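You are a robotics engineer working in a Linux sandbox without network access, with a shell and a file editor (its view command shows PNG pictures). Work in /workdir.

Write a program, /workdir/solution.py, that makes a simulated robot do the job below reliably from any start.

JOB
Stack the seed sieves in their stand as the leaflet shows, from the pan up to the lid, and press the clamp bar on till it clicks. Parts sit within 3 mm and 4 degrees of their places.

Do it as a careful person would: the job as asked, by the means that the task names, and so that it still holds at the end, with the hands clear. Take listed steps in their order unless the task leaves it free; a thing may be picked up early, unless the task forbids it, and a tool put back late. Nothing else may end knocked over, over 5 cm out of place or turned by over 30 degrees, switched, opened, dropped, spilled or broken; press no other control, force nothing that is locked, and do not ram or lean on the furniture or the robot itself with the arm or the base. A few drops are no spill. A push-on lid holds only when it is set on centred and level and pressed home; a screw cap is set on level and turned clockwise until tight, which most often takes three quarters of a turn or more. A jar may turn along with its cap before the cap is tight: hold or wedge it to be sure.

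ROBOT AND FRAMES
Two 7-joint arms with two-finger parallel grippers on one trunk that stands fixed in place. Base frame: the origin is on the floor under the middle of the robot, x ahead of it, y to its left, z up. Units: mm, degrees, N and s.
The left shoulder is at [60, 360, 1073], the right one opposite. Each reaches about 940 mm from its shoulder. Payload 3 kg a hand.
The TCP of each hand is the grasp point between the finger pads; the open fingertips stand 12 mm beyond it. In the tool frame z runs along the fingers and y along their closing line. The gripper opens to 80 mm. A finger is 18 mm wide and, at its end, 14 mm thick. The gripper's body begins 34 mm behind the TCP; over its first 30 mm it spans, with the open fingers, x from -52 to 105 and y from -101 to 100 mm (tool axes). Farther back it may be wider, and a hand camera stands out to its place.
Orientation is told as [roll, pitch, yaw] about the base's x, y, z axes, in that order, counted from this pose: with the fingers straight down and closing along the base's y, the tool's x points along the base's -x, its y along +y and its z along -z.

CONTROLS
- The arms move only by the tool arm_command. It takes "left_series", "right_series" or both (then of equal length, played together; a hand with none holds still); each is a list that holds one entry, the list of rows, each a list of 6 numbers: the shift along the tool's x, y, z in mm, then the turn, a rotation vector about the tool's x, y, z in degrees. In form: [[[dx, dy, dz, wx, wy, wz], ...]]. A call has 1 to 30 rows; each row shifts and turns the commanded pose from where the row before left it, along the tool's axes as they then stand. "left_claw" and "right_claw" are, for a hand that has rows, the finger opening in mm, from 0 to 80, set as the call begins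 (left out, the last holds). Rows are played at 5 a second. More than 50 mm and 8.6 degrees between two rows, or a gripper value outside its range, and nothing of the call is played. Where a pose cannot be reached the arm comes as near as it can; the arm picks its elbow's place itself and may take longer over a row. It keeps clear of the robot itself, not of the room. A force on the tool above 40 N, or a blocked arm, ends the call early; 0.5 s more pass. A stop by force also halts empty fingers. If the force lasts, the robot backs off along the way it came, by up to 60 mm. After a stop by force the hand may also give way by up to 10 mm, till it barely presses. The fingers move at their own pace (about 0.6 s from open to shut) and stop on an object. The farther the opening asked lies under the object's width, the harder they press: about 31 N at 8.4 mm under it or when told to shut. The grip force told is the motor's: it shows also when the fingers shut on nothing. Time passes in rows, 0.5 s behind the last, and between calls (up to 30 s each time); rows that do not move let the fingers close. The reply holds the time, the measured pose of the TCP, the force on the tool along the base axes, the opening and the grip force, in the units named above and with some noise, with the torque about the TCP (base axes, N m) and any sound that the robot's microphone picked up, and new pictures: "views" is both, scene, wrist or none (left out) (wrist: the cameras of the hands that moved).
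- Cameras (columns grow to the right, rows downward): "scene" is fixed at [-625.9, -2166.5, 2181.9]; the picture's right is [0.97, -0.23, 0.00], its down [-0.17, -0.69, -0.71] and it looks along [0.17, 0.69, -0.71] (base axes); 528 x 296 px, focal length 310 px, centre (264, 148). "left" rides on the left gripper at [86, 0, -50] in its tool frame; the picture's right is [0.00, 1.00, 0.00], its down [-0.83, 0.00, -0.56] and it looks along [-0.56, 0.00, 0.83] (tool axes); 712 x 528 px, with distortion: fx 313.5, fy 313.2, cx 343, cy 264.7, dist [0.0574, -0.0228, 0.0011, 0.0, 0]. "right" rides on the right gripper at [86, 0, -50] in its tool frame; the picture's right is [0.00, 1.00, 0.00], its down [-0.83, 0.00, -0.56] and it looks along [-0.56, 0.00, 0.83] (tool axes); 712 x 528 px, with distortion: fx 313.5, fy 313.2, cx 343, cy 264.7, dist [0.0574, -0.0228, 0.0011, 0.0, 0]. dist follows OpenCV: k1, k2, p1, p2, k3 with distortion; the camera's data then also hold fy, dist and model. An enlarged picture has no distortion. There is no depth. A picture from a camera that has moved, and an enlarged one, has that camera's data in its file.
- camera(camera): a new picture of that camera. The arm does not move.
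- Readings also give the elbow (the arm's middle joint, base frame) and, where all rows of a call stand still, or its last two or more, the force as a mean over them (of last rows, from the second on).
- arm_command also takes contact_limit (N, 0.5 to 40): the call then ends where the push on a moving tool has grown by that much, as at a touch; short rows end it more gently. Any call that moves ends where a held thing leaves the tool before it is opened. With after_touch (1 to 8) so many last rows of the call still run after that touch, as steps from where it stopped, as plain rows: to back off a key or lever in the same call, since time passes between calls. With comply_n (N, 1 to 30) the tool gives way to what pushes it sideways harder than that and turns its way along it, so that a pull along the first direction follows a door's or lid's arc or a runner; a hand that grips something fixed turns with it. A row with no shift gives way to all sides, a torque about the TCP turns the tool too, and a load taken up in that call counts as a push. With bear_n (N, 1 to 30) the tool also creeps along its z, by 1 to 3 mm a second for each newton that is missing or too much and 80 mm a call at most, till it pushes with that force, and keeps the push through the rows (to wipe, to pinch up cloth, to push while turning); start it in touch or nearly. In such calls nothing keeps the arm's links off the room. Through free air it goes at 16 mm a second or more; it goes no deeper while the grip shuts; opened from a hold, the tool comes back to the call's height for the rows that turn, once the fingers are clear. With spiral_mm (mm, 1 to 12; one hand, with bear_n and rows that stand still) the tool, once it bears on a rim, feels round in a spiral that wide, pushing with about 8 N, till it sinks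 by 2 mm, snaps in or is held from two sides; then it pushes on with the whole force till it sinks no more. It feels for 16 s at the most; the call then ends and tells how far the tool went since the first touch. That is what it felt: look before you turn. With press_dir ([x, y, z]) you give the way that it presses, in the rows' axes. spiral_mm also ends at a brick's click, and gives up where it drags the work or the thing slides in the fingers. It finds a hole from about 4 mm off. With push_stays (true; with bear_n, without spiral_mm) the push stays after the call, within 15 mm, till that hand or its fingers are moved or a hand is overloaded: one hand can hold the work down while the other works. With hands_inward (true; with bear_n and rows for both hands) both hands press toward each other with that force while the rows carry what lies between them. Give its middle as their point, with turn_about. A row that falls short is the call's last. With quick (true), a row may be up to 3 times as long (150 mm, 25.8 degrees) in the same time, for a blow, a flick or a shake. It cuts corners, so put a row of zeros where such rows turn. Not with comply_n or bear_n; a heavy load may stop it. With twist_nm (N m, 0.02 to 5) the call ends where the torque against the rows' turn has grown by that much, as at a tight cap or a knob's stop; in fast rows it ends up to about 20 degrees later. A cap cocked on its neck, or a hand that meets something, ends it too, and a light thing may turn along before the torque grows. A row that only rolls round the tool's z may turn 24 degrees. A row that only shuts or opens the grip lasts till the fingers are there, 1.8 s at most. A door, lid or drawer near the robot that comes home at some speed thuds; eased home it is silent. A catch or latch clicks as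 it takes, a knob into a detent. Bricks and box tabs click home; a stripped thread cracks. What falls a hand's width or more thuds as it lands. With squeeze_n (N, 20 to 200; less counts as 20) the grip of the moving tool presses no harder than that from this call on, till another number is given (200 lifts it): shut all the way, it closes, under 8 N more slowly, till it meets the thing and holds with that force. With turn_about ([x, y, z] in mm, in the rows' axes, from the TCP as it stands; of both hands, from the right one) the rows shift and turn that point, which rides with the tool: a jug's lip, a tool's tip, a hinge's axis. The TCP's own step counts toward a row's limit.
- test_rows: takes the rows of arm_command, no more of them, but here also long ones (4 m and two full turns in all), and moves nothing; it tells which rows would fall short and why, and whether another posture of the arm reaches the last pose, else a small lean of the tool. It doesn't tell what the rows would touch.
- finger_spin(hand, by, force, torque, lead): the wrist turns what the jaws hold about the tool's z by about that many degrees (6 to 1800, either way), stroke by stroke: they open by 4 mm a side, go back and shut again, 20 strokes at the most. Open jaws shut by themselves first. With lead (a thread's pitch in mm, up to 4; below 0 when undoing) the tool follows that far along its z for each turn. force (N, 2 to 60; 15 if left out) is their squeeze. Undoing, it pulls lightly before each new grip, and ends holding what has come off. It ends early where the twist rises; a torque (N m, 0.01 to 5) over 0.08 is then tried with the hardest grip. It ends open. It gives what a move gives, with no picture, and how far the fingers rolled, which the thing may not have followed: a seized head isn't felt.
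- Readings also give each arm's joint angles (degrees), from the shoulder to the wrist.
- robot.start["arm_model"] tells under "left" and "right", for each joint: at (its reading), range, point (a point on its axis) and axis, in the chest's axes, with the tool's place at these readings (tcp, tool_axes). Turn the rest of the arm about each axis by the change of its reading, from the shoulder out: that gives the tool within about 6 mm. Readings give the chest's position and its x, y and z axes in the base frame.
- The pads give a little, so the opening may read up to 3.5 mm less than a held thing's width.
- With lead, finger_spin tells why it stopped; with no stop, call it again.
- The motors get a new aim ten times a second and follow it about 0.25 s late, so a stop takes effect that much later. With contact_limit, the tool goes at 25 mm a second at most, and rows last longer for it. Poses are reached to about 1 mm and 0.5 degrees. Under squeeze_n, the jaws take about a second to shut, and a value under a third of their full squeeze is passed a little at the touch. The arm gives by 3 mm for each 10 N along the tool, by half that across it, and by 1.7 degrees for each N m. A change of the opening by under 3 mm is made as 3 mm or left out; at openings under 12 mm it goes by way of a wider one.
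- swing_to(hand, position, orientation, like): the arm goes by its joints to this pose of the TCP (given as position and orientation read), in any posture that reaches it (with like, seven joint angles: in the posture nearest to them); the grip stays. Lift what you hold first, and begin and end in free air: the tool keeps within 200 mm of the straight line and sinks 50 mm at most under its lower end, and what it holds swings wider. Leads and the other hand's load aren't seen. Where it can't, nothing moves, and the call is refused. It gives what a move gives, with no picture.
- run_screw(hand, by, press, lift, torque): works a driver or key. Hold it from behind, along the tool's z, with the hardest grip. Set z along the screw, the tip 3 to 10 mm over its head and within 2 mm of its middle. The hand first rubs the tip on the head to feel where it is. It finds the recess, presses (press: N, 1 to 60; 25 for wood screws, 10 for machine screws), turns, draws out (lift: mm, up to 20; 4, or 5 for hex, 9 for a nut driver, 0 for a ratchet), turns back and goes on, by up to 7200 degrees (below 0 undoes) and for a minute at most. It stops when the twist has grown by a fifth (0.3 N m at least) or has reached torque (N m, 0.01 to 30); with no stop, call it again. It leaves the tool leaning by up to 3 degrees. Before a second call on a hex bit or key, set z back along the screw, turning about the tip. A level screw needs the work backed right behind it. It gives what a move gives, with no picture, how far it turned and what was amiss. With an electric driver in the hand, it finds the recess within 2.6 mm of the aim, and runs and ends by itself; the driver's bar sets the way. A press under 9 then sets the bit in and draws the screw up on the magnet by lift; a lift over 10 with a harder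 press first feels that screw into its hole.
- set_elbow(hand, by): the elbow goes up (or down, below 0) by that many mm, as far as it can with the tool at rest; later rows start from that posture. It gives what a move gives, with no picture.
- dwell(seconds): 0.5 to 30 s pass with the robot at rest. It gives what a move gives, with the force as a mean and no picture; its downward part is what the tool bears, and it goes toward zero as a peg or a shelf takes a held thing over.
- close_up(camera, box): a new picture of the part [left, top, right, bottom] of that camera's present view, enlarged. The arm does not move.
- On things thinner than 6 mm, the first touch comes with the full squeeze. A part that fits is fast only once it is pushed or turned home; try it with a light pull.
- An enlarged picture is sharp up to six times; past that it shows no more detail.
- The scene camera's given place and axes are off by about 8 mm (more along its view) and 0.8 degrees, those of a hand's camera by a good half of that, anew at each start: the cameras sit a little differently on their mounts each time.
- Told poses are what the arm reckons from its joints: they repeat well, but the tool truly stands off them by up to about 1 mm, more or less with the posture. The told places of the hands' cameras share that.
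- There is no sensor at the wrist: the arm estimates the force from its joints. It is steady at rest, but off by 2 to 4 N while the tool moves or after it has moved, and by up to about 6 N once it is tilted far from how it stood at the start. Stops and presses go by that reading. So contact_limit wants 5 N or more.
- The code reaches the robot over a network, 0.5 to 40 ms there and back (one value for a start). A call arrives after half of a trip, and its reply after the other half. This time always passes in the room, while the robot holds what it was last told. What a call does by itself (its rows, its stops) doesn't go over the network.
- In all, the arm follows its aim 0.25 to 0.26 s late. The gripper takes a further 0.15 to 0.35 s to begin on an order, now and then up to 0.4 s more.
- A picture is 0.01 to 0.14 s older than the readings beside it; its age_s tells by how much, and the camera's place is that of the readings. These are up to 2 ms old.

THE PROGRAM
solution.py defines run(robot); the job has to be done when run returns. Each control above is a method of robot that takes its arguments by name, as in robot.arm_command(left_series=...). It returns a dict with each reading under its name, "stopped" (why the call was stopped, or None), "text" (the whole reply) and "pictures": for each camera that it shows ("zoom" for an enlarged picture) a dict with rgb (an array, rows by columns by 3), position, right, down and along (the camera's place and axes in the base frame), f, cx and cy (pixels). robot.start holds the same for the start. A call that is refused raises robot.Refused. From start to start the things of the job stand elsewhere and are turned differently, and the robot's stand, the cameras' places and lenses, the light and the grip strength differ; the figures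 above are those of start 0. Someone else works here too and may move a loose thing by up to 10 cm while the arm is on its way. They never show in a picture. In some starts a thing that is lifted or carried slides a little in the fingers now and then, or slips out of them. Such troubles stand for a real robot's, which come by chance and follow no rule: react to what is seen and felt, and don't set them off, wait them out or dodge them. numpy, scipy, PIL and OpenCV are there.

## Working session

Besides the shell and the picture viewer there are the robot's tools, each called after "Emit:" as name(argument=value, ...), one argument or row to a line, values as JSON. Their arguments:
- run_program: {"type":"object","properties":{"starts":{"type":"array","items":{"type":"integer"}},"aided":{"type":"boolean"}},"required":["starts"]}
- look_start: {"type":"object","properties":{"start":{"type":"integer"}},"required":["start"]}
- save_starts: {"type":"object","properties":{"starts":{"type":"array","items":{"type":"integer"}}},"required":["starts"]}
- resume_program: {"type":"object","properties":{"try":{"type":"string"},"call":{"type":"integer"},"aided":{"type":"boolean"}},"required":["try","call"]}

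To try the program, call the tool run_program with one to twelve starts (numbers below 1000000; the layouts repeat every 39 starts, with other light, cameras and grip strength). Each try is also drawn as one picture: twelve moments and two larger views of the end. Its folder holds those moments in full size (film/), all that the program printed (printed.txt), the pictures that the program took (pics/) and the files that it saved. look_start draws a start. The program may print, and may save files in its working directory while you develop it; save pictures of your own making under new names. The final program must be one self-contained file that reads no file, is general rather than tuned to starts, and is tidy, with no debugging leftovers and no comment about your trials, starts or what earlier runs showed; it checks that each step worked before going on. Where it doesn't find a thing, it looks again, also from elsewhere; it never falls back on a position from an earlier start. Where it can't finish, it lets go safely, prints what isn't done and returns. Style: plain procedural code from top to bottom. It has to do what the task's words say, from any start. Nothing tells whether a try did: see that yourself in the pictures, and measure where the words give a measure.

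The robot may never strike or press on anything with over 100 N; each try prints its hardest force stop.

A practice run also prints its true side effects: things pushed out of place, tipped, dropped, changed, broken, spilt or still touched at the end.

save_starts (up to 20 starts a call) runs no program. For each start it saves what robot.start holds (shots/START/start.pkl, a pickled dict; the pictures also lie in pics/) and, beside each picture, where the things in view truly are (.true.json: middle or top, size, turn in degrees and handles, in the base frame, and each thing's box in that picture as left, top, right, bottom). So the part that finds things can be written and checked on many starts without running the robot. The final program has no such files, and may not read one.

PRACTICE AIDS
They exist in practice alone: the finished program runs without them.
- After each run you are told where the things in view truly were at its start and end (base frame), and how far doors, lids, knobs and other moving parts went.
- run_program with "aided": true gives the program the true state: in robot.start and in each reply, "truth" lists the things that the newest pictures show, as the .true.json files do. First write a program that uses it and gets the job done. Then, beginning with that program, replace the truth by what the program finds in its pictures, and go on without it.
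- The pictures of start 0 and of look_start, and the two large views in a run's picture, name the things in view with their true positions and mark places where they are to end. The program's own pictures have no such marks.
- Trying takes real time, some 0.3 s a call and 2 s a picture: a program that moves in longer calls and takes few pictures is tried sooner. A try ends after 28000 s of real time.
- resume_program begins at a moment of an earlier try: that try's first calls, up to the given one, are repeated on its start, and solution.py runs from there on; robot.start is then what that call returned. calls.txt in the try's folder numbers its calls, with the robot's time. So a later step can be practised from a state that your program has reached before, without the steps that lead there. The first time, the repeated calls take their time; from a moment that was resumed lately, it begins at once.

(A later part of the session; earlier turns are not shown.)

```bash
cd /workdir && wc -l src/*.py && cat src/a_head.py src/b_vision.py
```

```text
  146 src/a_head.py
  141 src/b_vision.py
  251 src/c_fit.py
  327 src/d_plan.py
  507 src/e_act.py
 1372 total
"""Stack the seed sieves in their stand and press the clamp bar on.

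The hand cameras survey the table. Then each part in turn is looked at closely, gripped, lined up over the stack,
lowered till it touches, and looked at again. A part that is awkwardly placed is first moved to an open spot, and
one that has fallen over is set upright. After any trouble the table is surveyed anew.

Lengths are in mm, angles in degrees. A pose is a position and a matrix whose columns are its axes.
The stance of a hand is its position, yaw and pitch.
The place of a thing is the middle of its underside and its yaw; if it is not level, also its axes.
"""
import heapq
from itertools import product, takewhile

import cv2
import numpy as np
from scipy.ndimage import uniform_filter1d
from scipy.spatial.transform import Rotation

# The parts, in the leaflet's order. The sieves' labels all face one long side of the stand.
SIEVES = ["blue", "green", "yellow", "orange", "red"]
STACK = ["pan"] + SIEVES + ["lid"]
PARTS = STACK + ["bar"]
HUES = {"blue": 137, "green": -140, "yellow": -81, "orange": -58, "red": -7}
TABLE = 740.0
RADIUS, HEIGHT, SPIGOT, PITCH, PLAY = 29.0, 27.0, 6.0, 21.0, 2.0
LABEL_ARC = 52
DRUMS = {name: [(24.3, 0.0, SPIGOT), (RADIUS, SPIGOT, HEIGHT)] for name in ["pan"] + SIEVES}  # radius, bottom, top
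DRUMS["lid"] = [(24.3, 0.0, SPIGOT), (RADIUS, SPIGOT, 9.0), (9.2, 9.0, 25.5)]
BAR = (148.0, 22.0, 12.0)
BASE = (160.0, 96.0, 14.0)
POST_OFFSET, POST_HEIGHT = 60.0, 183.0
LEAFLET = (420.0, 193.0, 265.0)

# How each thing is gripped: the TCP's height over its underside, its width there, and the opening to pass it.
GRIPS = {name: (24.0, 57.5, 72.0) for name in ["pan"] + SIEVES}
GRIPS.update(lid=(25.0, 19.0, 45.0), bar=(14.0, 21.5, 45.0))

# The robot. The left hand is made of boxes in the tool frame (middle, half size, rounding); the right is mirrored.
SIDE, OTHER = {"left": 1, "right": -1}, {"left": "right", "right": "left"}
UP = np.array([0.0, 0.0, 1.0])
FINGERS_DOWN = np.diag([-1.0, 1.0, -1.0])
HAND = np.array([(0, 0, -73, 8, 91, 39, 12), (0, 0, -100, 0, 20, 12, 32), (-41, 0, -64, 11, 16, 18, 0),
                 (92, 0, -67, 18, 12, 17, 0), (57, 0, -88, 28, 5, 12, 0), (0, 0, -150, 0, 0, 38, 44),
                 (0, 45, -134, 23, 20, 21, 10), (0, 70, -128, 23, 12, 15, 10), (0, -70, -121, 1, 25, 10, 6)], float)
UPPER_ARM, FOREARM, WRIST_BACK, WRIST_OFFSET = 326.5, 392.7, 207.0, 88.0
UPPER_ARM_KINK, FOREARM_KINK = 14.6, 12.1
SWIVELS, ELBOW_OUT = (0.0, 30.0), 440.0

# How the robot goes about the job.
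PITCHES = sorted(np.arange(-30.0, 56.0, 5.0), key=abs)
LEAST_ROOM, AMPLE_ROOM = 4.0, 14.0
MOVES_EACH = 15  # moves spent on one part before giving up
MOVED = 9.0  # a thing that is seen this far from its place has been moved
TRANSIT, CRUISE, LOOK_HEIGHT = 985.0, 1040.0, 66.0
PARK = np.array([540.0, 350.0, 1300.0])
OUTLOOKS = [((420, 100, 1130), -10, 22), ((600, 170, 1100), -100, 12), ((740, 80, 1090), -190, 22)]
MORE_OUTLOOKS = [((760, 20, 1060), -120, 30), ((520, -60, 1100), -150, 20), ((380, 60, 1100), -60, 25)]

# The map of the table.
CELL = 3.0
GRID = np.stack(np.meshgrid(np.arange(120, 1250, CELL), np.arange(-720, 560, CELL)), -1)


# ---------------------------------------------------------------- geometry

def wrap(angle):
    return (angle + 180.0) % 360.0 - 180.0


def unit(vector):
    return vector / np.linalg.norm(vector)


def heading(angle):
    a = np.radians(angle)
    return np.stack([np.cos(a), np.sin(a), np.zeros_like(a)], -1)


def bearing(vector):
    return np.degrees(np.arctan2(vector[..., 1], vector[..., 0]))


def cross(a, b):
    return np.array([a[1] * b[2] - a[2] * b[1], a[2] * b[0] - a[0] * b[2], a[0] * b[1] - a[1] * b[0]])


def angle_about(axis, start, end):
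    return np.degrees(np.arctan2(axis @ cross(start, end), start @ end))


def turned(vector):
    """The rotation matrix of a rotation vector."""
    return cv2.Rodrigues(np.radians(vector))[0]


def ramp(value, zero, one):
    return np.clip((value - zero) / (one - zero), 0.0, 1.0)


def tool_axes(yaw, pitch=0.0):
    """With no pitch the fingers point down and the camera looks towards yaw. Pitch lifts the camera."""
    return turned(UP * yaw) @ turned([0.0, pitch, 0.0]) @ FINGERS_DOWN


def level_pitch(up):
    """The hand's pitch at which a direction in the tool frame points up."""
    return np.degrees(np.arctan2(up[0], -up[2]))


def tool_pose(reading, hand):
    axes = Rotation.from_euler("xyz", reading[hand + "_orientation"], degrees=True).as_matrix()
    return np.array(reading[hand + "_position"], float), axes @ FINGERS_DOWN


def is_level(axes, within=7.0):
    return axes[2, 2] > np.cos(np.radians(within))


def axes_of(place):
    return place["axes"] if "axes" in place else turned(UP * (place["yaw"] or 0))


def rims(drum):
    return np.concatenate([heading(np.arange(0.0, 360.0, 6.0)) * drum[0] + UP * z for z in drum[1:]])


def hull_points(name):
    """Points on the rims of a round part, or the corners of the bar, in its own frame."""
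    if name == "bar":
        return np.array(list(product((0.5, -0.5), (0.5, -0.5), (0.0, 1.0)))) * BAR
    return np.concatenate([rims(drum) for drum in DRUMS[name]])


def waist(name):
    """The middle of a part's widest portion, in its own frame."""
    return UP * {"lid": SPIGOT, "bar": BAR[2] / 2}.get(name, (SPIGOT + HEIGHT) / 2)


def resting(name, spot, axes):
    """The middle of a part's underside when it touches the table with these axes, its waist over a spot."""
    return np.append((spot - axes @ waist(name))[:2], TABLE - np.min(hull_points(name) @ axes[2]))


def finger_boxes(opening):
    return np.array([(0, side * (opening / 2 + out), z, *half, 0) for side in (1, -1)
                     for out, z, half in ((7.25, 1, (9, 7.25, 11)), (13.5, -22, (11, 13.5, 12)))])

# ---------------------------------------------------------------- pictures

def camera_pose(view):
    """Place and axes (right, down, along) of the camera, with the measured error of its mount."""
    picture, mount = view["picture"], view["mount"]
    axes = np.array([picture["right"], picture["down"], picture["along"]]).T
    return picture["position"] + axes @ mount[:3], axes @ turned(mount[3:])


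def project(view, points):
    picture = view["picture"]
    eye, axes = camera_pose(view)
    local = (points - eye) @ axes
    depth = np.maximum(local[..., 2], 1e-3)
    x, y = local[..., 0] / depth, local[..., 1] / depth
    k1, k2, p1, p2, _ = picture["dist"]
    r2 = np.minimum(x * x + y * y, 2.5)
    stretch = 1 + k1 * r2 + k2 * r2 * r2
    u = x * stretch + 2 * p1 * x * y + p2 * (r2 + 2 * x * x)
    v = y * stretch + 2 * p2 * x * y + p1 * (r2 + 2 * y * y)
    return np.stack([picture["cx"] + picture["f"] * u, picture["cy"] + picture["fy"] * v], -1)


def sample(image, pixels):
    pixels = np.clip(pixels, -1e4, 1e4).astype(np.float32)
    return cv2.remap(image, pixels[..., 0], pixels[..., 1], cv2.INTER_LINEAR)


def make_view(reading, hand, mount):
    """A picture with maps that tell how much each pixel looks like the table and like each thing."""
    view = {"picture": reading["pictures"][hand], "hand": hand, "mount": mount}
    light = cv2.GaussianBlur(view["picture"]["rgb"].astype(np.float32), (0, 0), 0.8) + 4
    red, blue = np.log(light[..., 0] / light[..., 1]), np.log(light[..., 2] / light[..., 1])
    teal = (red < -0.15) & (red > -0.8) & (np.abs(blue + 0.05) < 0.25)
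    red, blue = [tint - (np.median(tint[teal]) if teal.any() else 0) for tint in (red, blue)]
    table = ramp(np.hypot(red, 0.7 * blue), 0.2, 0.07)
    hue = np.degrees(np.arctan2(blue - 0.04, red - 0.25))
    colour = np.hypot(blue - 0.04, red - 0.25)
    grey = ramp(red, 0.05, 0.2) * ramp(colour, 0.45, 0.25)
    around = [cv2.blur(cv2.blur(image, (91, 91)), (91, 91)) + 0.02 * image.mean() + 1e-6
              for image in (table * light[..., 1], table)]
    bright = light[..., 1] * around[1] / around[0]

    free = np.ones(table.shape, np.float32)
    position, axes = tool_pose(reading, hand)
    corners = np.array([(x, y, z) for x in (1, -1) for y in (1, -1) for z in (1, -1)])
    for box in finger_boxes(reading[hand + "_gripper_width"]):
        pixels = project(view, position + (box[:3] + corners * (box[3:6] + 4)) @ axes.T)
        cv2.fillConvexPoly(free, cv2.convexHull(pixels.astype(np.int32)), 0)

    view["maps"] = {name: ramp(colour, 0.35, 0.7) * ramp(np.abs(wrap(hue - own)), width, width / 2)
                    for (name, own), width in zip(HUES.items(), (40, 28, 16, 16, 32))}
    view["maps"].update(free=free, rgb=light, table=table, grey=grey, shine=np.log(light.sum(-1)),
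                        light=grey * ramp(bright, 0.65, 1.0), dark=grey * ramp(bright, 1.2, 0.8))
    return view


# ---------------------------------------------------------------- finding things on the table

def table_map(views, channel, height):
    """One map of every view, laid on a level plane, and where each view sees that plane."""
    plane = np.dstack([GRID, np.full(GRID.shape[:2], TABLE + height)])
    pixels = [project(view, plane) for view in views]
    seen = np.array([sample(view["maps"]["free"], at) for view, at in zip(views, pixels)])
    return np.array([sample(view["maps"][channel], at) for view, at in zip(views, pixels)]) * seen, seen


def mean_map(views, channel, height):
    values, seen = table_map(views, channel, height)
    return values.sum(0) / np.maximum(seen.sum(0), 1)


def share(image, mask):
    return cv2.filter2D(image, -1, (mask / mask.sum()).astype(np.float32), borderType=cv2.BORDER_CONSTANT)


def stencil(size, yaw, middle=(0, 0)):
    """For the cells round the middle: how far outside a disc (yaw None) or a rectangle they lie."""
    cells = int((np.hypot(size[0], size[1]) / 2 + 40) / CELL)
    x, y = np.meshgrid(*[np.arange(-cells, cells + 1) * CELL] * 2)
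    if yaw is None:
        return np.hypot(x - middle[0], y - middle[1]) - size[0] / 2
    c, s, _ = heading(yaw)
    return np.maximum(np.abs(x * c + y * s) - size[0] / 2, np.abs(y * c - x * s) - size[1] / 2)


def best_match(scores, yaws):
    which, row, column = np.unravel_index(np.argmax(scores), np.shape(scores))
    return {"centre": np.append(GRID[row, column], TABLE), "yaw": yaws[which], "score": scores[which][row, column]}


def search(views, name, area):
    """The few places in an area where the thing's colour best fills its shape, with table all round it."""
    channel = {"pan": "light", "bar": "light", "lid": "dark", "stand": "grey"}.get(name, name)
    height = {"lid": 8, "bar": 12, "stand": 10}.get(name, 18)
    size = {"bar": BAR, "stand": BASE}.get(name, (2 * RADIUS, 2 * RADIUS))
    own, table = mean_map(views, channel, height) * area, mean_map(views, "table", height)
    yaws = np.arange(0.0, 180.0, 5.0) if name in ("bar", "stand") else [None]
    scores = []
    for yaw in yaws:
        out = stencil(size, yaw)
        inside, beside = (out < 0) & (out > (-9 if name in SIEVES else -50)), (out > 8) & (out < 20)
        score = (share(own, inside) - share(own, beside)) * share(table, beside)
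        if name == "bar":
            ends = [stencil(size, None, heading(yaw) * x) < 4 - BAR[0] / 2 for x in (POST_OFFSET, -POST_OFFSET)]
            score *= ramp(share(own, ends[0] | ends[1]), 1.6, 0.6)
        scores.append(score * ramp(share(table, inside), 0.9, 0.0))
    scores, least, places = np.array(scores), 0.7 * np.max(scores), []
    while not places or len(places) < 3 and scores.max() > least:
        places.append(best_match(scores, yaws))
        scores *= np.linalg.norm(GRID - places[-1]["centre"][:2], axis=-1) > size[0]
    return places


def bare_table(views):
    """Where some view shows the table's top."""
    return np.array([cv2.blur(layer, (3, 3)) for layer in table_map(views, "table", 0)[0]]).max(0)


def inland(bare):
    """How far each cell lies inside the table's edges."""
    wide = cv2.morphologyEx((bare > 0.6).astype(np.uint8), cv2.MORPH_OPEN, np.ones((15, 15), np.uint8))
    table = cv2.fillConvexPoly(np.zeros_like(wide), cv2.convexHull(cv2.findNonZero(wide)), 1)
    return cv2.distanceTransform(table, cv2.DIST_L2, 5) * CELL


def find_leaflet(views):
    """The leaflet is a large rectangle on the table that no view shows as table."""
    bare = bare_table(views)
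    paper = mean_map(views, "grey", 0) * (1 - bare)
    table = (inland(bare) > 0).astype(np.float32)
    yaws = np.arange(0.0, 180.0, 1.5)
    scores = []
    for yaw in yaws:
        out = stencil(LEAFLET, yaw) + CELL
        contrast = share(bare, (out > 0) & (out < 9)) - share(bare, (out < 0) & (out > -9))
        on_table = ramp(share(table, out < 0), 0.3, 0.7)
        scores.append(share(paper - 2 * bare, out < 0) * ramp(contrast, 0.1, 1.0) * on_table)
    return best_match(scores, yaws)
```

```bash
cd /workdir && cat src/c_fit.py
```

```text
# ---------------------------------------------------------------- fitting outlines

def arc(channel, radius, z, middle=0.0, half=180.0, sense=1, x=0.0):
    """An edge: its map, its points, and their tangents; the map falls off to the right of the tangent."""
    count = int(half * radius / 150) + 8
    angles = middle + half * np.linspace(-1, 1, count, endpoint=False) + half / count
    return channel, heading(angles) * radius + [x, 0, z], heading(angles + 90) * sense


def sides(channel, size, eye):
    """The edges of a box against what lies behind it; with no eye, those of its top."""
    edges = []
    for quarter in range(4):
        out, along = heading(90.0 * quarter), heading(90.0 * quarter + 90)
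        depth, length = size[quarter % 2] / 2, size[1 - quarter % 2] / 2 - 4
        z = 0.0 if eye is not None and eye @ out > depth else size[2]
        steps = np.linspace(-length, length, int(length / 4) + 5)[:, None]
        edges.append((channel, out * depth + along * steps + UP * z, along + 0 * steps))
    return edges


def silhouette(drums, eye):
    """Points and tangents along the edge of a round part against what lies behind it."""
    ahead = unit(UP * HEIGHT / 2 - eye)
    right = unit(cross(ahead, np.eye(3)[np.argmin(np.abs(ahead))]))

    def flat(points):
        local = (points - eye) @ np.array([right, cross(ahead, right), ahead]).T
        return (local[:, :2] / local[:, 2:]).astype(np.float32)

    loops = [rim[cv2.convexHull(flat(rim), clockwise=True, returnPoints=False).ravel()] for rim in map(rims, drums)]
    found = []
    for loop in loops:
        chords = np.roll(loop, -1, axis=0) - loop
        lengths = np.linalg.norm(flat(loop + chords) - flat(loop), axis=1)
        marks = np.arange(0, lengths.sum(), 2.7 / np.linalg.norm(eye))
        piece = np.searchsorted(np.cumsum(lengths), marks, side="right")
        points = loop[piece] + chords[piece] * (1 - (np.cumsum(lengths)[piece] - marks) / lengths[piece])[:, None]
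        others = [flat(other) for other in loops if other is not loop]
        found += [(point, unit(chord)) for point, chord, spot in zip(points, chords[piece], flat(points).tolist())
                  if all(cv2.pointPolygonTest(other, spot, False) < 0 for other in others)]
    return np.transpose(found, (1, 0, 2))


def outline(name, eye, level):
    """The edges of a thing in its own frame, as seen from eye. The shading of its rims counts only if it is level."""
    if name == "bar":
        holes = [arc("shine", 4.7, BAR[2], sense=-1, x=x) for x in (POST_OFFSET, -POST_OFFSET)]
        return sides("grey", BAR, eye) + sides("shine", BAR, None) + holes
    if name in ("stand", "base"):
        ring = [arc("shine", 32.5, 20.0), arc("shine", 27.7, 20.0, sense=-1)]
        return sides("grey", BASE, eye) + (ring if name == "stand" else [])
    toward = bearing(eye)
    half = np.degrees(np.arccos(min(1.0, RADIUS / np.hypot(eye[0], eye[1]))))
    channel = {"pan": "light", "footed pan": "light", "lid": "dark"}.get(name, name)
    if name == "footed pan":
        edges = [arc("shine", 32.5, 0.0, toward, half), arc(channel, RADIUS, HEIGHT, toward + 180, 180 - half)]
    else:
        points, tangents = silhouette(DRUMS[name], eye)
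        edges = [(channel, points[k::2], tangents[k::2]) for k in (0, 1)]
    if level and name == "lid" and 0.2 < eye[2] / np.hypot(eye[0], eye[1]) < 1.1:
        edges += [arc("shine", RADIUS - 0.3, 8.7, toward, half - 20)]
    if level and name != "lid" and np.linalg.norm(eye) < 200 and eye[2] > HEIGHT + 15:
        edges += [arc("shine", RADIUS, HEIGHT, toward, half), arc("shine", RADIUS - 1.6, HEIGHT, sense=-1)]
    return edges


def find_edges(view, edges, centre, axes, window):
    """For each point of the edges: its pixel, its normal, and how far out and how strong the nearest edge is."""
    steps = np.arange(-window - 1.0, window + 1.1, 0.5)
    found = []
    for channel, points, tangents in edges:
        pixels = project(view, centre + points @ axes.T)
        along = project(view, centre + (points + 0.1 * tangents) @ axes.T) - pixels
        along /= np.linalg.norm(along, axis=1, keepdims=True) + 1e-9
        normals = along[:, ::-1] * [-1, 1]
        lines = pixels[:, None] + normals[:, None] * steps[:, None]
        profile = sum(sample(view["maps"][channel], lines + along[:, None] * k) for k in (-1.5, 0, 1.5)) / 3
        free = sample(view["maps"]["free"], lines) > 0.99
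        drop = np.maximum(profile[:, :-4] - profile[:, 4:], 0) * free[:, :-4] * free[:, 4:]
        offsets = steps[2:-2]
        peak = np.argmax(drop * np.exp(-0.5 * (offsets / window) ** 2), axis=1)
        rgb = sample(view["maps"]["rgb"], lines)
        at_peak = (np.abs(offsets - offsets[peak][:, None]) < 1.6) & (drop > 0)
        weight = np.sum((rgb[:, :-4] - rgb[:, 4:]) ** 2, -1) ** 2 * at_peak
        strength = ramp(drop[np.arange(len(peak)), peak], *((0.03, 0.12) if channel == "shine" else (0.1, 0.35)))
        found.append((pixels, normals, weight @ offsets / (weight.sum(1) + 1e-9), strength, free[:, len(steps) // 2]))
    return [np.concatenate(column) for column in zip(*found)]


def fit(view, name, centre, axes, slack):
    """Fit a thing's outline to a view, starting at a pose.

    slack tells how far off the pose may be, along and about the thing's own axes.
    Gives the pose, and the share of the visible outline that lies on an edge.
    """
    eye = (camera_pose(view)[0] - centre) @ axes
    edges = outline(name, eye, slack[3] < 10)
    points = np.concatenate([edge[1] for edge in edges])
    slack = np.append(np.maximum(slack, 1e-3), 0.7)
    change = np.zeros(7)

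    def moved(by):
        return centre + axes @ by[:3], axes @ turned(by[3:6])

    window = np.clip(2 * slack[:3].max() * view["picture"]["f"] / np.linalg.norm(eye), 4, 45)
    for _ in range(7):
        pixels, normals, offsets, strength, seen = find_edges(view, edges, *moved(change), round(window))
        slopes = np.ones((len(points), 7))
        for k in range(6):
            middle, frame = moved(change + 0.1 * np.eye(7)[k])
            slopes[:, k] = np.sum((project(view, middle + points @ frame.T) - pixels) * normals, axis=1) / 0.1
        offsets -= change[6]
        step = np.zeros(7)
        for scale in np.geomspace(window, max(window / 4, 1.0), 5):
            weight = strength / (1 + ((offsets - slopes @ step) / scale) ** 2) ** 2 / scale ** 2
            step = np.linalg.solve(slopes.T * weight @ slopes + np.diag(slack ** -2.0),
                                   slopes.T @ (weight * offsets) - change / slack ** 2)
        change += step
        window = max(window * 0.55, 3)
    parts = np.concatenate([np.full(len(edge[1]), 1 / len(edge[1]) / len(edges)) for edge in edges])
    quality = parts @ (strength * (np.abs(offsets - slopes @ step) < 1.5)) / max(parts @ seen, 0.5)
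    return *moved(change), quality


def fit_upright(view, name, place, slack):
    """Fit a thing that stands level."""
    free_yaw = 0 if name in STACK else slack / 2
    centre, axes, quality = fit(view, name, place["centre"], turned(UP * (place["yaw"] or 0)),
                                [slack, slack, min(slack, 4), 0, 0, free_yaw])
    return {"centre": centre, "yaw": bearing(axes[:, 0]) if free_yaw else place["yaw"]}, quality


def fit_any_way(views, name, place, raised):
    """Fit a part that rests on the table, or on something up to a height. Gives its pose and how well it fits.

    Unless it fits well upright, it is tried leaning, on its side and upside down.
    """
    ways = heading(np.arange(0.0, 360.0, 30.0))
    starts = [([0.0, 0, 0], lift, 0, 1.15) for lift in np.arange(0.0, raised + 1, 7.0)]
    if name == "bar":
        starts += [([0.0, tilt, 0], 0, 12, 1.0) for tilt in (10, -10)]
    else:
        starts += [(20 * way, 0, 9, 1.1) for way in ways]
        starts += [((140 if name == "lid" else 90) * way, 0, 12, 1.0) for way in ways]
        starts += [([180.0, 0, 0], 0, 12, 1.0 if name == "lid" else 0.85)]
    spot, fits = place["centre"] + axes_of(place) @ waist(name), []
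    for turn, lift, sway, odds in starts:
        axes = turned(UP * (place["yaw"] or 0)) @ turned(turn)
        centre, merit = resting(name, spot, axes) + UP * lift, 0.0
        for k, view in enumerate(views):
            up, slack = axes[:, 2], [8, 8, 8 if sway else 4, sway, sway, 4 * (name == "bar")]
            centre, axes, quality = fit(view, name, centre, axes, slack)
            gap = centre[2] - resting(name, spot, axes)[2]
            doubt = ramp(max(-gap, gap - raised), 2.5, 15) + (k > 0) * np.linalg.norm(axes[:, 2] - up) / 2
            merit += (odds * quality - doubt) / len(views)
        fits.append((centre, axes, merit))
        if fits[0][2] > 0.9:
            break
    return max(fits, key=lambda found: found[2])


def blank_out(view, name, centre, axes):
    """Keep later fits from using the pixels that a part covers."""
    for points in [hull_points(name)] if name == "bar" else map(rims, DRUMS[name]):
        pixels = project(view, centre + (points + np.sign(points) * [0.7, 0.7, 0]) @ axes.T)
        cv2.fillConvexPoly(view["maps"]["free"], cv2.convexHull(pixels.astype(np.int32)), 0)


def wall_marks(view, name, centre, axes):
    """For each degree round a sieve's wall: above 0 where the view shows label, below 0 where bare wall."""
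    out = heading(np.arange(360.0)) @ axes.T
    wall = centre + RADIUS * out[:, None] + np.array([15.0, 17.0, 19.5, 25.5])[:, None] * axes[:, 2]
    ray = camera_pose(view)[0] - wall[:, 1]
    detail = view["picture"]["f"] * np.sum(ray * out, axis=1) / np.sum(ray * ray, axis=1)
    own, grey, free = [sample(view["maps"][channel], project(view, wall)) for channel in (name, "grey", "free")]
    clear = ramp(own[:, 3], 0.1, 0.4) * free.min(1) * ramp(detail, 0.08, 0.2)
    return clear * detail ** 2 * np.mean((1 - own + grey) / 2 - own, axis=1, where=np.arange(4) < 3)


def label_of(marks):
    """The likeliest direction of the label."""
    within, around = [uniform_filter1d(marks, width, mode="wrap") for width in (LABEL_ARC + 1, 2 * LABEL_ARC)]
    return float(np.argmax(within + 0.02 * around))


def sight_of(view, place, fitted):
    """What a view tells about a place, in the camera's own frame."""
    eye, axes = camera_pose(view)
    return {"hand": view["hand"], "camera": camera_pose(dict(view, mount=np.zeros(6))), "place": place,
            "ray": (fitted["centre"] - eye) @ axes, "yaw": fitted["yaw"]}


def adjust(mounts, sights):
    """Correct the cameras' mounts and the places that were sighted, so that all sights agree."""
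    places = list({id(sight["place"]): sight["place"] for sight in sights}.values())
    column = {id(place): 12 + 2 * k for k, place in enumerate(places)}
    rows, sums = np.zeros((len(sights), 3, 12 + 2 * len(places))), np.zeros((len(sights), 3))
    for k, sight in enumerate(sights):
        (eye, axes), ray, place = sight["camera"], sight["ray"], sight["place"]
        first, spot, reach = 6 * list(SIDE).index(sight["hand"]), column[id(place)], np.linalg.norm(ray)
        lengthwise = np.outer(ray, ray) / reach ** 2
        trust = (np.eye(3) - lengthwise) / (0.2 + reach / 200) + lengthwise / (0.5 + reach ** 2 / 15000)
        rows[k, :, first:first + 6] = trust @ np.hstack([np.eye(3), np.radians(np.cross(np.eye(3), ray)).T])
        rows[k, :, spot:spot + 2] = -trust @ axes.T[:, :2]
        sums[k] = trust @ ((place["centre"] - eye) @ axes - ray)
    prior = np.diag(np.append([5, 5, 8, 0.5, 0.5, 0.5] * 2, [100] * 2 * len(places)) ** -2.0)
    weight = np.ones(len(sights))
    for _ in range(12):
        values = np.linalg.solve(np.einsum("k,kia,kib->ab", weight, rows, rows) + prior,
                                 np.einsum("k,kia,ki->a", weight, rows, sums))
        weight = 1 / (1 + np.sum((rows @ values - sums) ** 2, axis=1) / 4)
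    for k, hand in enumerate(SIDE):
        mounts[hand][:] = values[6 * k:6 * k + 6]
    for place in places:
        place["centre"][:2] += values[column[id(place)]:][:2]


def confirm(views, name, place, slack):
    """The sights of a thing that stands at a place, if more than one view shows it there. Corrects the place's yaw."""
    fits = [(view, *fit_upright(view, name, place, slack)) for view in views]
    sights = [sight_of(view, place, fitted) for view, fitted, quality in fits if quality > 0.6]
    if len(sights) < 2 or place["score"] < 0.1:
        return []
    if place["yaw"] is not None:
        place["yaw"] += np.median([wrap(sight["yaw"] - place["yaw"]) for sight in sights])
    return sights


def locate(job, views, names, slack):
    """Find the leaflet and other things in a set of views. Gives their places, and the new sights.

    No thing is sought where another has been found. If no likely place is confirmed, they take turns as a doubtful one.
    """
    leaflet = find_leaflet(views)
    local = (GRID - leaflet["centre"][:2]) @ axes_of(leaflet)[:2, :2]
    area = np.any(np.abs(local) > np.array(LEAFLET[:2]) / 2 + 2 * CELL, axis=-1)
    places, new = {"leaflet": leaflet}, []
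    for name in names:
        likely = search(views, name, area)
        places[name] = dict(likely[len(job["moves"]) % len(likely)], doubtful=True)
        for place in likely:
            sights = confirm(views, name, place, slack)
            if sights:
                places[name], new = place, new + sights
                area &= np.linalg.norm(GRID - place["centre"][:2], axis=-1) > RADIUS * (name in STACK)
                break
    adjust(job["mounts"], job["sights"] + new)
    return places, new
```

```bash
cd /workdir && cat src/d_plan.py
```

```text
# ---------------------------------------------------------------- planning

def shoulder(hand):
    return np.array([60.0, 360.0 * SIDE[hand], 1073.0])


def wrist_turn(hand, position, yaw):
    """How far the last joint stands from the middle of its range."""
    return wrap(yaw - bearing(position - shoulder(hand)) + 45 * SIDE[hand])


def seat_of(job, name):
    """Where the middle of a part's underside belongs."""
    height = 167.0 if name == "bar" else BASE[2] + PITCH * STACK.index(name)
    return job["places"]["stand"]["centre"] + UP * height


def obstacles(job, but=None):
    """Points on everything that stands on the table or in the stand."""
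    def block(size, z, step):
        x, y = np.meshgrid(*[np.linspace(-side / 2, side / 2, int(side / step) + 2) for side in size[:2]])
        return np.column_stack([x.ravel(), y.ravel(), np.full(x.size, z)])

    ring, cloud = heading(np.arange(0.0, 360.0, 45.0)), [np.zeros((1, 3))]
    stacked = {name: {"centre": seat_of(job, name), "yaw": None} for name in job["seated"]}
    for name, place in {**job["places"], **stacked}.items():
        if name == "stand":
            points = [ring * (6 if z < 170 else 4) + [x, 0, z]
                      for x in (POST_OFFSET, -POST_OFFSET) for z in np.arange(POST_HEIGHT, 20, -16)]
            points.append(block(BASE, BASE[2], 10))
        elif name == "leaflet":
            points = [block((LEAFLET[0] + 12, 0), z, 10) + [0, side * (3 + LEAFLET[1] / 2 * (1 - z / LEAFLET[2])), 0]
                      for side in (1, -1) for z in np.linspace(0, LEAFLET[2], 16)]
        elif name == "bar":
            points = [block(BAR, BAR[2], 10)]
        else:
            points = [hull_points(name)[::3]]
            points = points if "axes" in place else [points[0][points[0][:, 2] > SPIGOT]]
        if name != but:
            cloud.append(place["centre"] + np.concatenate(points) @ axes_of(place).T)
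    return np.unique(np.concatenate(cloud), axis=0)


def arm_shape(hand, position, axes, swivel):
    """Knuckle, wrist, elbow, the forearm's direction and the axes of the elbow's and the wrist's hinges.

    The elbow stands up, turned inward by swivel.
    """
    root, along_tool = shoulder(hand), axes[:, 2]
    knuckle = position - WRIST_BACK * along_tool
    forward = unit(knuckle - root)
    for _ in range(5 if swivel or along_tool[2] > -0.999 else 1):
        wrist_hinge = unit(cross(forward, along_tool))
        wrist = knuckle - WRIST_OFFSET * cross(along_tool, wrist_hinge)
        span, along = np.linalg.norm(wrist - root), unit(wrist - root)
        elbow_hinge = turned(SIDE[hand] * swivel * along) @ unit(cross(UP, along))
        bend = np.degrees(np.arccos(min(1.0, (FOREARM ** 2 + span ** 2 - UPPER_ARM ** 2) / (2 * FOREARM * span))))
        forward = turned((bend + FOREARM_KINK) * elbow_hinge) @ along
    return knuckle, wrist, wrist - FOREARM * turned(bend * elbow_hinge) @ along, forward, elbow_hinge, wrist_hinge


def posture(hand, position, axes, swivel):
    """The seven joint angles for a pose."""
    _, wrist, elbow, forward, elbow_hinge, wrist_hinge = arm_shape(hand, position, axes, swivel)
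    side, upper = SIDE[hand], turned(-UPPER_ARM_KINK * elbow_hinge) @ unit(elbow - shoulder(hand))
    ahead = unit(upper * [1, 1, 0]) * np.sign(upper[:2] @ (wrist - shoulder(hand))[:2])
    shoulder_hinge = cross(UP, ahead)
    return [-side * bearing(ahead), angle_about(shoulder_hinge, UP, upper),
            side * angle_about(upper, elbow_hinge, shoulder_hinge), angle_about(elbow_hinge, upper, forward),
            side * angle_about(forward, wrist_hinge, elbow_hinge), angle_about(wrist_hinge, forward, axes[:, 2]),
            wrap(side * angle_about(axes[:, 2], axes[:, 1], wrist_hinge) + 45) - 45]


def arm_room(hand, position, axes, swivel, cloud):
    """The clearance of wrist, forearm and elbow, taken as rods. Nearness to the arm's limits counts likewise."""
    knuckle, wrist, elbow, forward, elbow_hinge, wrist_hinge = arm_shape(hand, position, axes, swivel)
    spans = [np.linalg.norm(wrist + UP * lift - shoulder(hand)) for lift in (0.0, TRANSIT - position[2])]
    high_wrist, high_elbow = wrist, elbow
    if spans[0] < 450:
        high_wrist, high_elbow = arm_shape(hand, np.append(position[:2], CRUISE), axes, swivel)[1:3]
    spare = min(ELBOW_OUT - abs(high_elbow[1]), UPPER_ARM + FOREARM - max(spans), spans[0] - 270,
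                np.linalg.norm((high_wrist - shoulder(hand))[:2]) - 195,
                np.linalg.norm((knuckle - shoulder(OTHER[hand]))[:2]) - 260,
                150 - abs(angle_about(forward, wrist_hinge, elbow_hinge)),
                152 - abs(wrap(SIDE[hand] * angle_about(axes[:, 2], axes[:, 1], wrist_hinge) + 45)))
    if spare < 0:
        return spare - 100
    inward = -SIDE[hand] * wrist_hinge
    rods = [(knuckle, wrist, 51), (wrist - 10 * inward, wrist + 80 * inward, 50), (wrist, wrist - 384 * forward, 54),
            (wrist + 80 * inward, wrist + 20 * inward - 220 * forward, 48),
            (elbow - 50 * elbow_hinge, elbow + 50 * elbow_hinge, 56)]
    least, tall = LEAST_ROOM + spare, cloud[cloud[:, 2] > wrist[2] - 130]
    for start, end, radius in rods:
        line = end - start
        nearest = start + np.clip((tall - start) @ line / (line @ line), 0, 1)[:, None] * line
        gap = np.min(np.linalg.norm(tall - nearest, axis=1), initial=min(start[2], end[2]) - TABLE)
        least = min(least, gap - radius)
    return least


def room(hand, position, yaw, pitch, opening, cloud):
    """The clearance of hand and arm in a stance, up to what is ample; far below 0 if the arm cannot take it."""
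    axes, boxes = tool_axes(yaw, pitch), np.vstack([HAND, finger_boxes(opening)])
    local = (cloud - position) @ axes * [1, SIDE[hand], 1]
    local = local[np.all(np.abs(local - [29, 0, -88]) < np.array([81, 103, 100]) + AMPLE_ROOM, axis=1)]
    out = np.abs(local[:, None] - boxes[:, :3]) - boxes[:, 3:6]
    flat = np.linalg.norm(np.maximum(out[..., :2], 0), axis=-1) + np.minimum(out[..., :2].max(-1), 0) - boxes[:, 6]
    gaps = np.hypot(np.maximum(flat, 0), np.maximum(out[..., 2], 0)) + np.minimum(np.maximum(flat, out[..., 2]), 0)
    lowest = position[2] + HAND[:, :3] @ axes[2] - HAND[:, 3:6] @ np.abs(axes[2]) - HAND[:, 6] * abs(axes[2, 0])
    least = min(np.min(gaps, initial=AMPLE_ROOM), lowest.min() - TABLE)
    arm = -100.0
    for swivel in SWIVELS if least > -LEAST_ROOM else ():
        arm = max(arm, arm_room(hand, position, axes, swivel, cloud))
        if arm >= least or 500 < np.linalg.norm(position - shoulder(hand)) < 880:
            break
    return min(least, arm)


def grip_on(name, place):
    """A lid that is not level is taken by its rim, like the pan."""
    return GRIPS["pan" if name == "lid" and "axes" in place else name]


def grip_point(name, centre, yaw, pitch):
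    """A leaning hand grips a little higher and, to reach farther, short of a round part's middle."""
    short = 0.0 if name in ("lid", "bar") else np.clip(pitch / 2.5, -14, 14)
    return centre + UP * (GRIPS[name][0] + min(abs(pitch), 35) / 10) + heading(yaw) * short


def grip_room(name, hand, centre, yaw, pitch, cloud):
    return room(hand, grip_point(name, centre, yaw, pitch), yaw, pitch, GRIPS[name][2], cloud)


def ways_in(job, name):
    """The most upright ways for a hand to bring a part to its seat: (room, hand, yaw, pitch).

    A sieve is held so that the hand's camera sees its label.
    """
    stand = job["places"]["stand"]
    yaws = stand["yaw"] + np.arange(0.0, 360.0, 180.0 if name == "bar" else 3.0)
    if name in SIEVES:
        yaws = yaws[np.abs(wrap(yaws + 180 - stand["yaw"] - job["front"])) < 62]
    cloud = obstacles(job, but=name)
    for pitch in (0.0, 10.0, 20.0, 30.0):
        ways = [(grip_room(name, hand, seat_of(job, name), yaw, pitch, cloud), hand, yaw, pitch)
                for hand in SIDE for yaw in yaws]
        ways = [way for way in ways if way[0] >= LEAST_ROOM]
        if ways:
            return ways
    return []


def direct_plan(job, name, place, ways, cloud, least):
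    """The roomiest way to take a part from a place straight to its seat, or None."""
    plans = []
    for hand, pitch in {(way[1], way[3]) for way in ways}:
        own = sorted((way for way in ways if way[1] == hand), reverse=True)
        if name in SIEVES:
            turn = place["label"] - job["places"]["stand"]["yaw"] - job["front"]
            pairs = [(way, way[2] + turn) for way in own]
        else:
            yaws = place["yaw"] + np.array([0.0, 180.0]) if name == "bar" else np.arange(0.0, 360.0, 10.0)
            pairs = [(min(own, key=lambda way: abs(wrap(way[2] - yaw)) / 90 - way[0]), yaw) for yaw in yaws]
        for way, yaw in pairs:
            free = grip_room(name, hand, place["centre"], yaw, pitch, cloud)
            merit = min(free, way[0]) + (free + way[0]) / 10 + (hand == job["hand"]) - abs(wrap(way[2] - yaw)) / 400
            if free >= least:
                plans.append({"merit": merit, "hand": hand, "yaw": yaw, "pitch": pitch,
                              "point": grip_point(name, place["centre"], yaw, pitch), "put": way[2]})
    return max(plans, key=lambda plan: plan["merit"], default=None)


def open_spots(job, name, cloud):
    """Spots of bare table before the robot with room for a part, the most open first."""
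    free = cv2.distanceTransform((job["bare"] > 0.6).astype(np.uint8), cv2.DIST_L2, 5)[::10, ::10].ravel() * CELL
    spots = np.column_stack([GRID[::10, ::10].reshape(-1, 2), np.full(len(free), TABLE)])
    usable = (free > 40) & (np.abs(spots[:, 1]) < PARK[1])
    spots, free = spots[usable], free[usable]
    gap = np.array([np.hypot(*(cloud - spot)[:, :2].T).min() for spot in spots])
    reach = np.max([np.hypot(*(spots - shoulder(hand))[:, :2].T) for hand in SIDE], axis=0)
    order = np.argsort(np.maximum(reach, 700) / 5 - np.minimum(gap, 120) - np.minimum(free, 60))
    return [spots[k] for k in order if min(gap[k], free[k] + 10) > (90 if name == "bar" else 50)]


def moved_place(place, centre, turn):
    moved = {"centre": centre.copy(), "yaw": None if place["yaw"] is None else place["yaw"] + turn}
    if "label" in place:
        moved.update(label=place["label"] + turn, marks=np.roll(place["marks"], round(turn)))
    return moved


def takes(job, name, place, cloud, least, pitches=PITCHES):
    """All grips on a part, upright ones first: (merit, hand, yaw, pitch, centre). The bar may be taken off-centre."""
    yaws, centres = np.arange(0.0, 360.0, 4.0), [place["centre"]]
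    if name == "bar":
        yaws = place["yaw"] + np.array([0.0, 180.0])
        centres += [place["centre"] + heading(place["yaw"]) * x for x in (20, -20, 40, -40, 60, -60)]
    for pitch, hand, yaw, centre in product(pitches, SIDE, yaws, centres):
        free = grip_room(name, hand, centre, yaw, pitch, cloud)
        if free >= least:
            awkward = max(pitch, -2 * pitch) / 6 + np.linalg.norm(centre - place["centre"]) / 20
            handy = (hand == job["hand"]) / 2 + heading(yaw) @ unit(shoulder(hand) - centre) / 4
            yield free - awkward + handy, hand, yaw, pitch, centre


def hemmed_in(job, name):
    """Whether a part can be taken now, but no longer when those before it are on the stack."""
    then = dict(job, seated=PARTS[:PARTS.index(name)])
    later, now = [any(takes(job, name, job["places"][name], obstacles(state, but=name), 1.0)) for state in (then, job)]
    return now and not later


def staging_plan(job, name, place, ways, cloud, least):
    """A way to move a part to an open spot from which it can go straight to its seat, or None."""
    found = max(takes(job, name, place, cloud, least), key=lambda take: take[0], default=None)
    if found is None:
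        return None
    _, hand, take, pitch, centre = found
    plans, ways = [], sorted(ways, reverse=True)[:12]
    for spot in open_spots(job, name, cloud)[:150]:
        for turn in np.arange(-160.0, 161.0, 20.0) if abs(pitch) < 12 else np.arange(-40.0, 41.0, 20.0):
            gripped = spot + turned(UP * turn) @ (centre - place["centre"])
            free = grip_room(name, hand, gripped, take + turn, pitch, cloud)
            after = free > 9 and direct_plan(job, name, moved_place(place, spot, turn), ways, cloud, 9)
            if after:
                merit = after["merit"] + free / 3 - abs(turn) / 100 - len(plans) / 20
                plans.append({"merit": merit, "hand": hand, "yaw": take, "pitch": pitch,
                              "point": grip_point(name, centre, take, pitch), "put": take + turn, "spot": spot})
        if len(plans) > 12:
            break
    return max(plans, key=lambda plan: plan["merit"], default=None)


def righting_plan(job, name, place, cloud, least):
    """A way to take a tilted part by its waist, turn it towards upright and lay it on an open spot, or None."""
    middle, opening, grips = place["centre"] + place["axes"] @ waist(name), grip_on(name, place)[2], []
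    for hand, yaw, pitch in product(SIDE, np.arange(0.0, 360.0, 4.0), PITCHES):
        tool = tool_axes(yaw, pitch)
        own = tool.T @ place["axes"]
        point = np.maximum(middle - 5 * tool[:, 2], [-np.inf, -np.inf, TABLE + (15 if name == "bar" else 23)])
        askew = abs(own[1, 0 if name == "bar" else 2])
        if askew > (0.1 if least > LEAST_ROOM else 0.4):
            continue
        free = room(hand, point, yaw, pitch, opening, cloud)
        if free >= least:
            lean = np.clip(level_pitch(own[:, 2]), min(PITCHES), max(PITCHES))
            merit = free - abs(level_pitch(own[:, 2]) - lean) / 3 - (abs(pitch) + abs(lean)) / 8 - 50 * askew
            grips.append((merit, hand, yaw, pitch, point, lean))
    spots = open_spots(job, name, cloud)[:40]
    for _, hand, yaw, pitch, point, lean in sorted(grips, key=lambda grip: -grip[0])[:20]:
        for turn, spot in product((0, 30, -30, 60, -60, 90, -90), spots):
            put = bearing(shoulder(hand) - spot) + turn
            carried = tool_axes(put, lean) @ tool_axes(yaw, pitch).T
            rest = resting(name, spot, carried @ place["axes"]) + carried @ (point - place["centre"])
            if room(hand, rest + UP * 2, put, lean, opening, cloud) > 2 * LEAST_ROOM and rest[2] > TABLE + 14:
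                return {"hand": hand, "yaw": yaw, "pitch": pitch, "point": point, "rest": (rest, put, lean)}
    return None


def push_point(face, way, yaw, pitch):
    """Where the TCP stands when the shut fingertips, just above the table, touch the middle of a face."""
    corners = np.array([(x, y, 12) for x in (9, -9) for y in (14, -14)]) @ tool_axes(yaw, pitch).T
    leading = np.average(corners, axis=0, weights=np.exp(2 * corners @ way))
    return face - leading * [1, 1, 0] + UP * (3.5 - corners[:, 2].min())


def shove_plan(job, place, cloud, least):
    """The first push on the shortest way to slide the bar to where a hand can take it, or None."""
    from_edge, low = inland(job["bare"]), cloud[cloud[:, 2] < TABLE + 30]
    steps = 10 * heading(place["yaw"] + np.arange(0.0, 360.0, 90.0))
    yaws = place["yaw"] + np.arange(0.0, 360.0, 15.0 if least > LEAST_ROOM else 5.0)
    pushers = [[{"hand": hand, "yaw": yaw, "pitch": pitch,
                 "point": push_point(steps[k - 1] * aside / 10 - step * BAR[k % 2] / 20, step / 10, yaw, pitch)}
                for aside, pitch, hand, yaw in product((0.0, 6.0, -6.0), (0.0, 12.0, 24.0), SIDE, yaws)]
               for k, step in enumerate(steps)]

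    def leeway(centre):
        out = np.abs((low - centre) @ turned(UP * place["yaw"]))[:, :2] - np.array(BAR[:2]) / 2
        column, row = ((centre[:2] - GRID[0, 0]) / CELL).astype(int)
        return min(out.max(1).min(), from_edge[row, column] - 35)

    def push_room(pusher, centre):
        return room(pusher["hand"], centre + pusher["point"], pusher["yaw"], pusher["pitch"], 0.0, cloud)

    queue, seen = [(0, [])], set()
    while queue and queue[0][0] < 50:
        cost, path = heapq.heappop(queue)
        centre = place["centre"] + steps[path].sum(0)
        if tuple(centre.round()) in seen or leeway(centre) < min(5, leeway(place["centre"])):
            continue
        if path and not any(min(push_room(pusher, centre), push_room(pusher, centre - 2 * steps[path[-1]])) >= least
                            for pusher in pushers[path[-1]]):
            continue
        seen.add(tuple(centre.round()))
        if path and any(takes(job, "bar", dict(place, centre=centre), cloud, 3 * LEAST_ROOM, (0.0, 20.0, 35.0))):
            break
        for k in range(4):
            heapq.heappush(queue, (cost + 1 + 6 * (path[-1:] != [k]), path + [k]))
    else:
        return None
    step, count = steps[path[0]], min(10, len(list(takewhile(lambda k: k == path[0], path))))
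    kept = np.minimum.accumulate([[push_room(pusher, place["centre"] + step * k) for pusher in pushers[path[0]]]
                                  for k in range(-1, count + 1)])
    kept = kept[kept.max(1) >= least]
    pusher = pushers[path[0]][np.argmax(kept[-1])]
    touch = place["centre"] + pusher["point"]
    return dict(pusher, point=touch - 0.8 * step, end=touch + step * (len(kept) - 2))


def plan_for(job, name):
    """The next move for a part, with a wide margin if there is a way, else with a narrow one.

    A plan tells the hand and its stance at the part, and then where a push ends ("end"), where a tilted part is
    laid down ("rest"), or the hand's yaw ("put") at an open spot ("spot") or else at the seat.
    """
    place, ways, cloud = job["places"][name], ways_in(job, name), obstacles(job, but=name)
    for least in (2 * LEAST_ROOM, LEAST_ROOM, 1.0, -2.0) if ways else ():
        if "axes" in place:
            plan = righting_plan(job, name, place, cloud, least)
        else:
            plan = (name == PARTS[len(job["seated"])] and direct_plan(job, name, place, ways, cloud, least)
                    or staging_plan(job, name, place, ways, cloud, least)
                    or name == "bar" and shove_plan(job, place, cloud, least))
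        if plan:
            return dict(plan, opening=0.0 if "end" in plan else grip_on(name, place)[2])
    raise RuntimeError("no hand can get at it")
```

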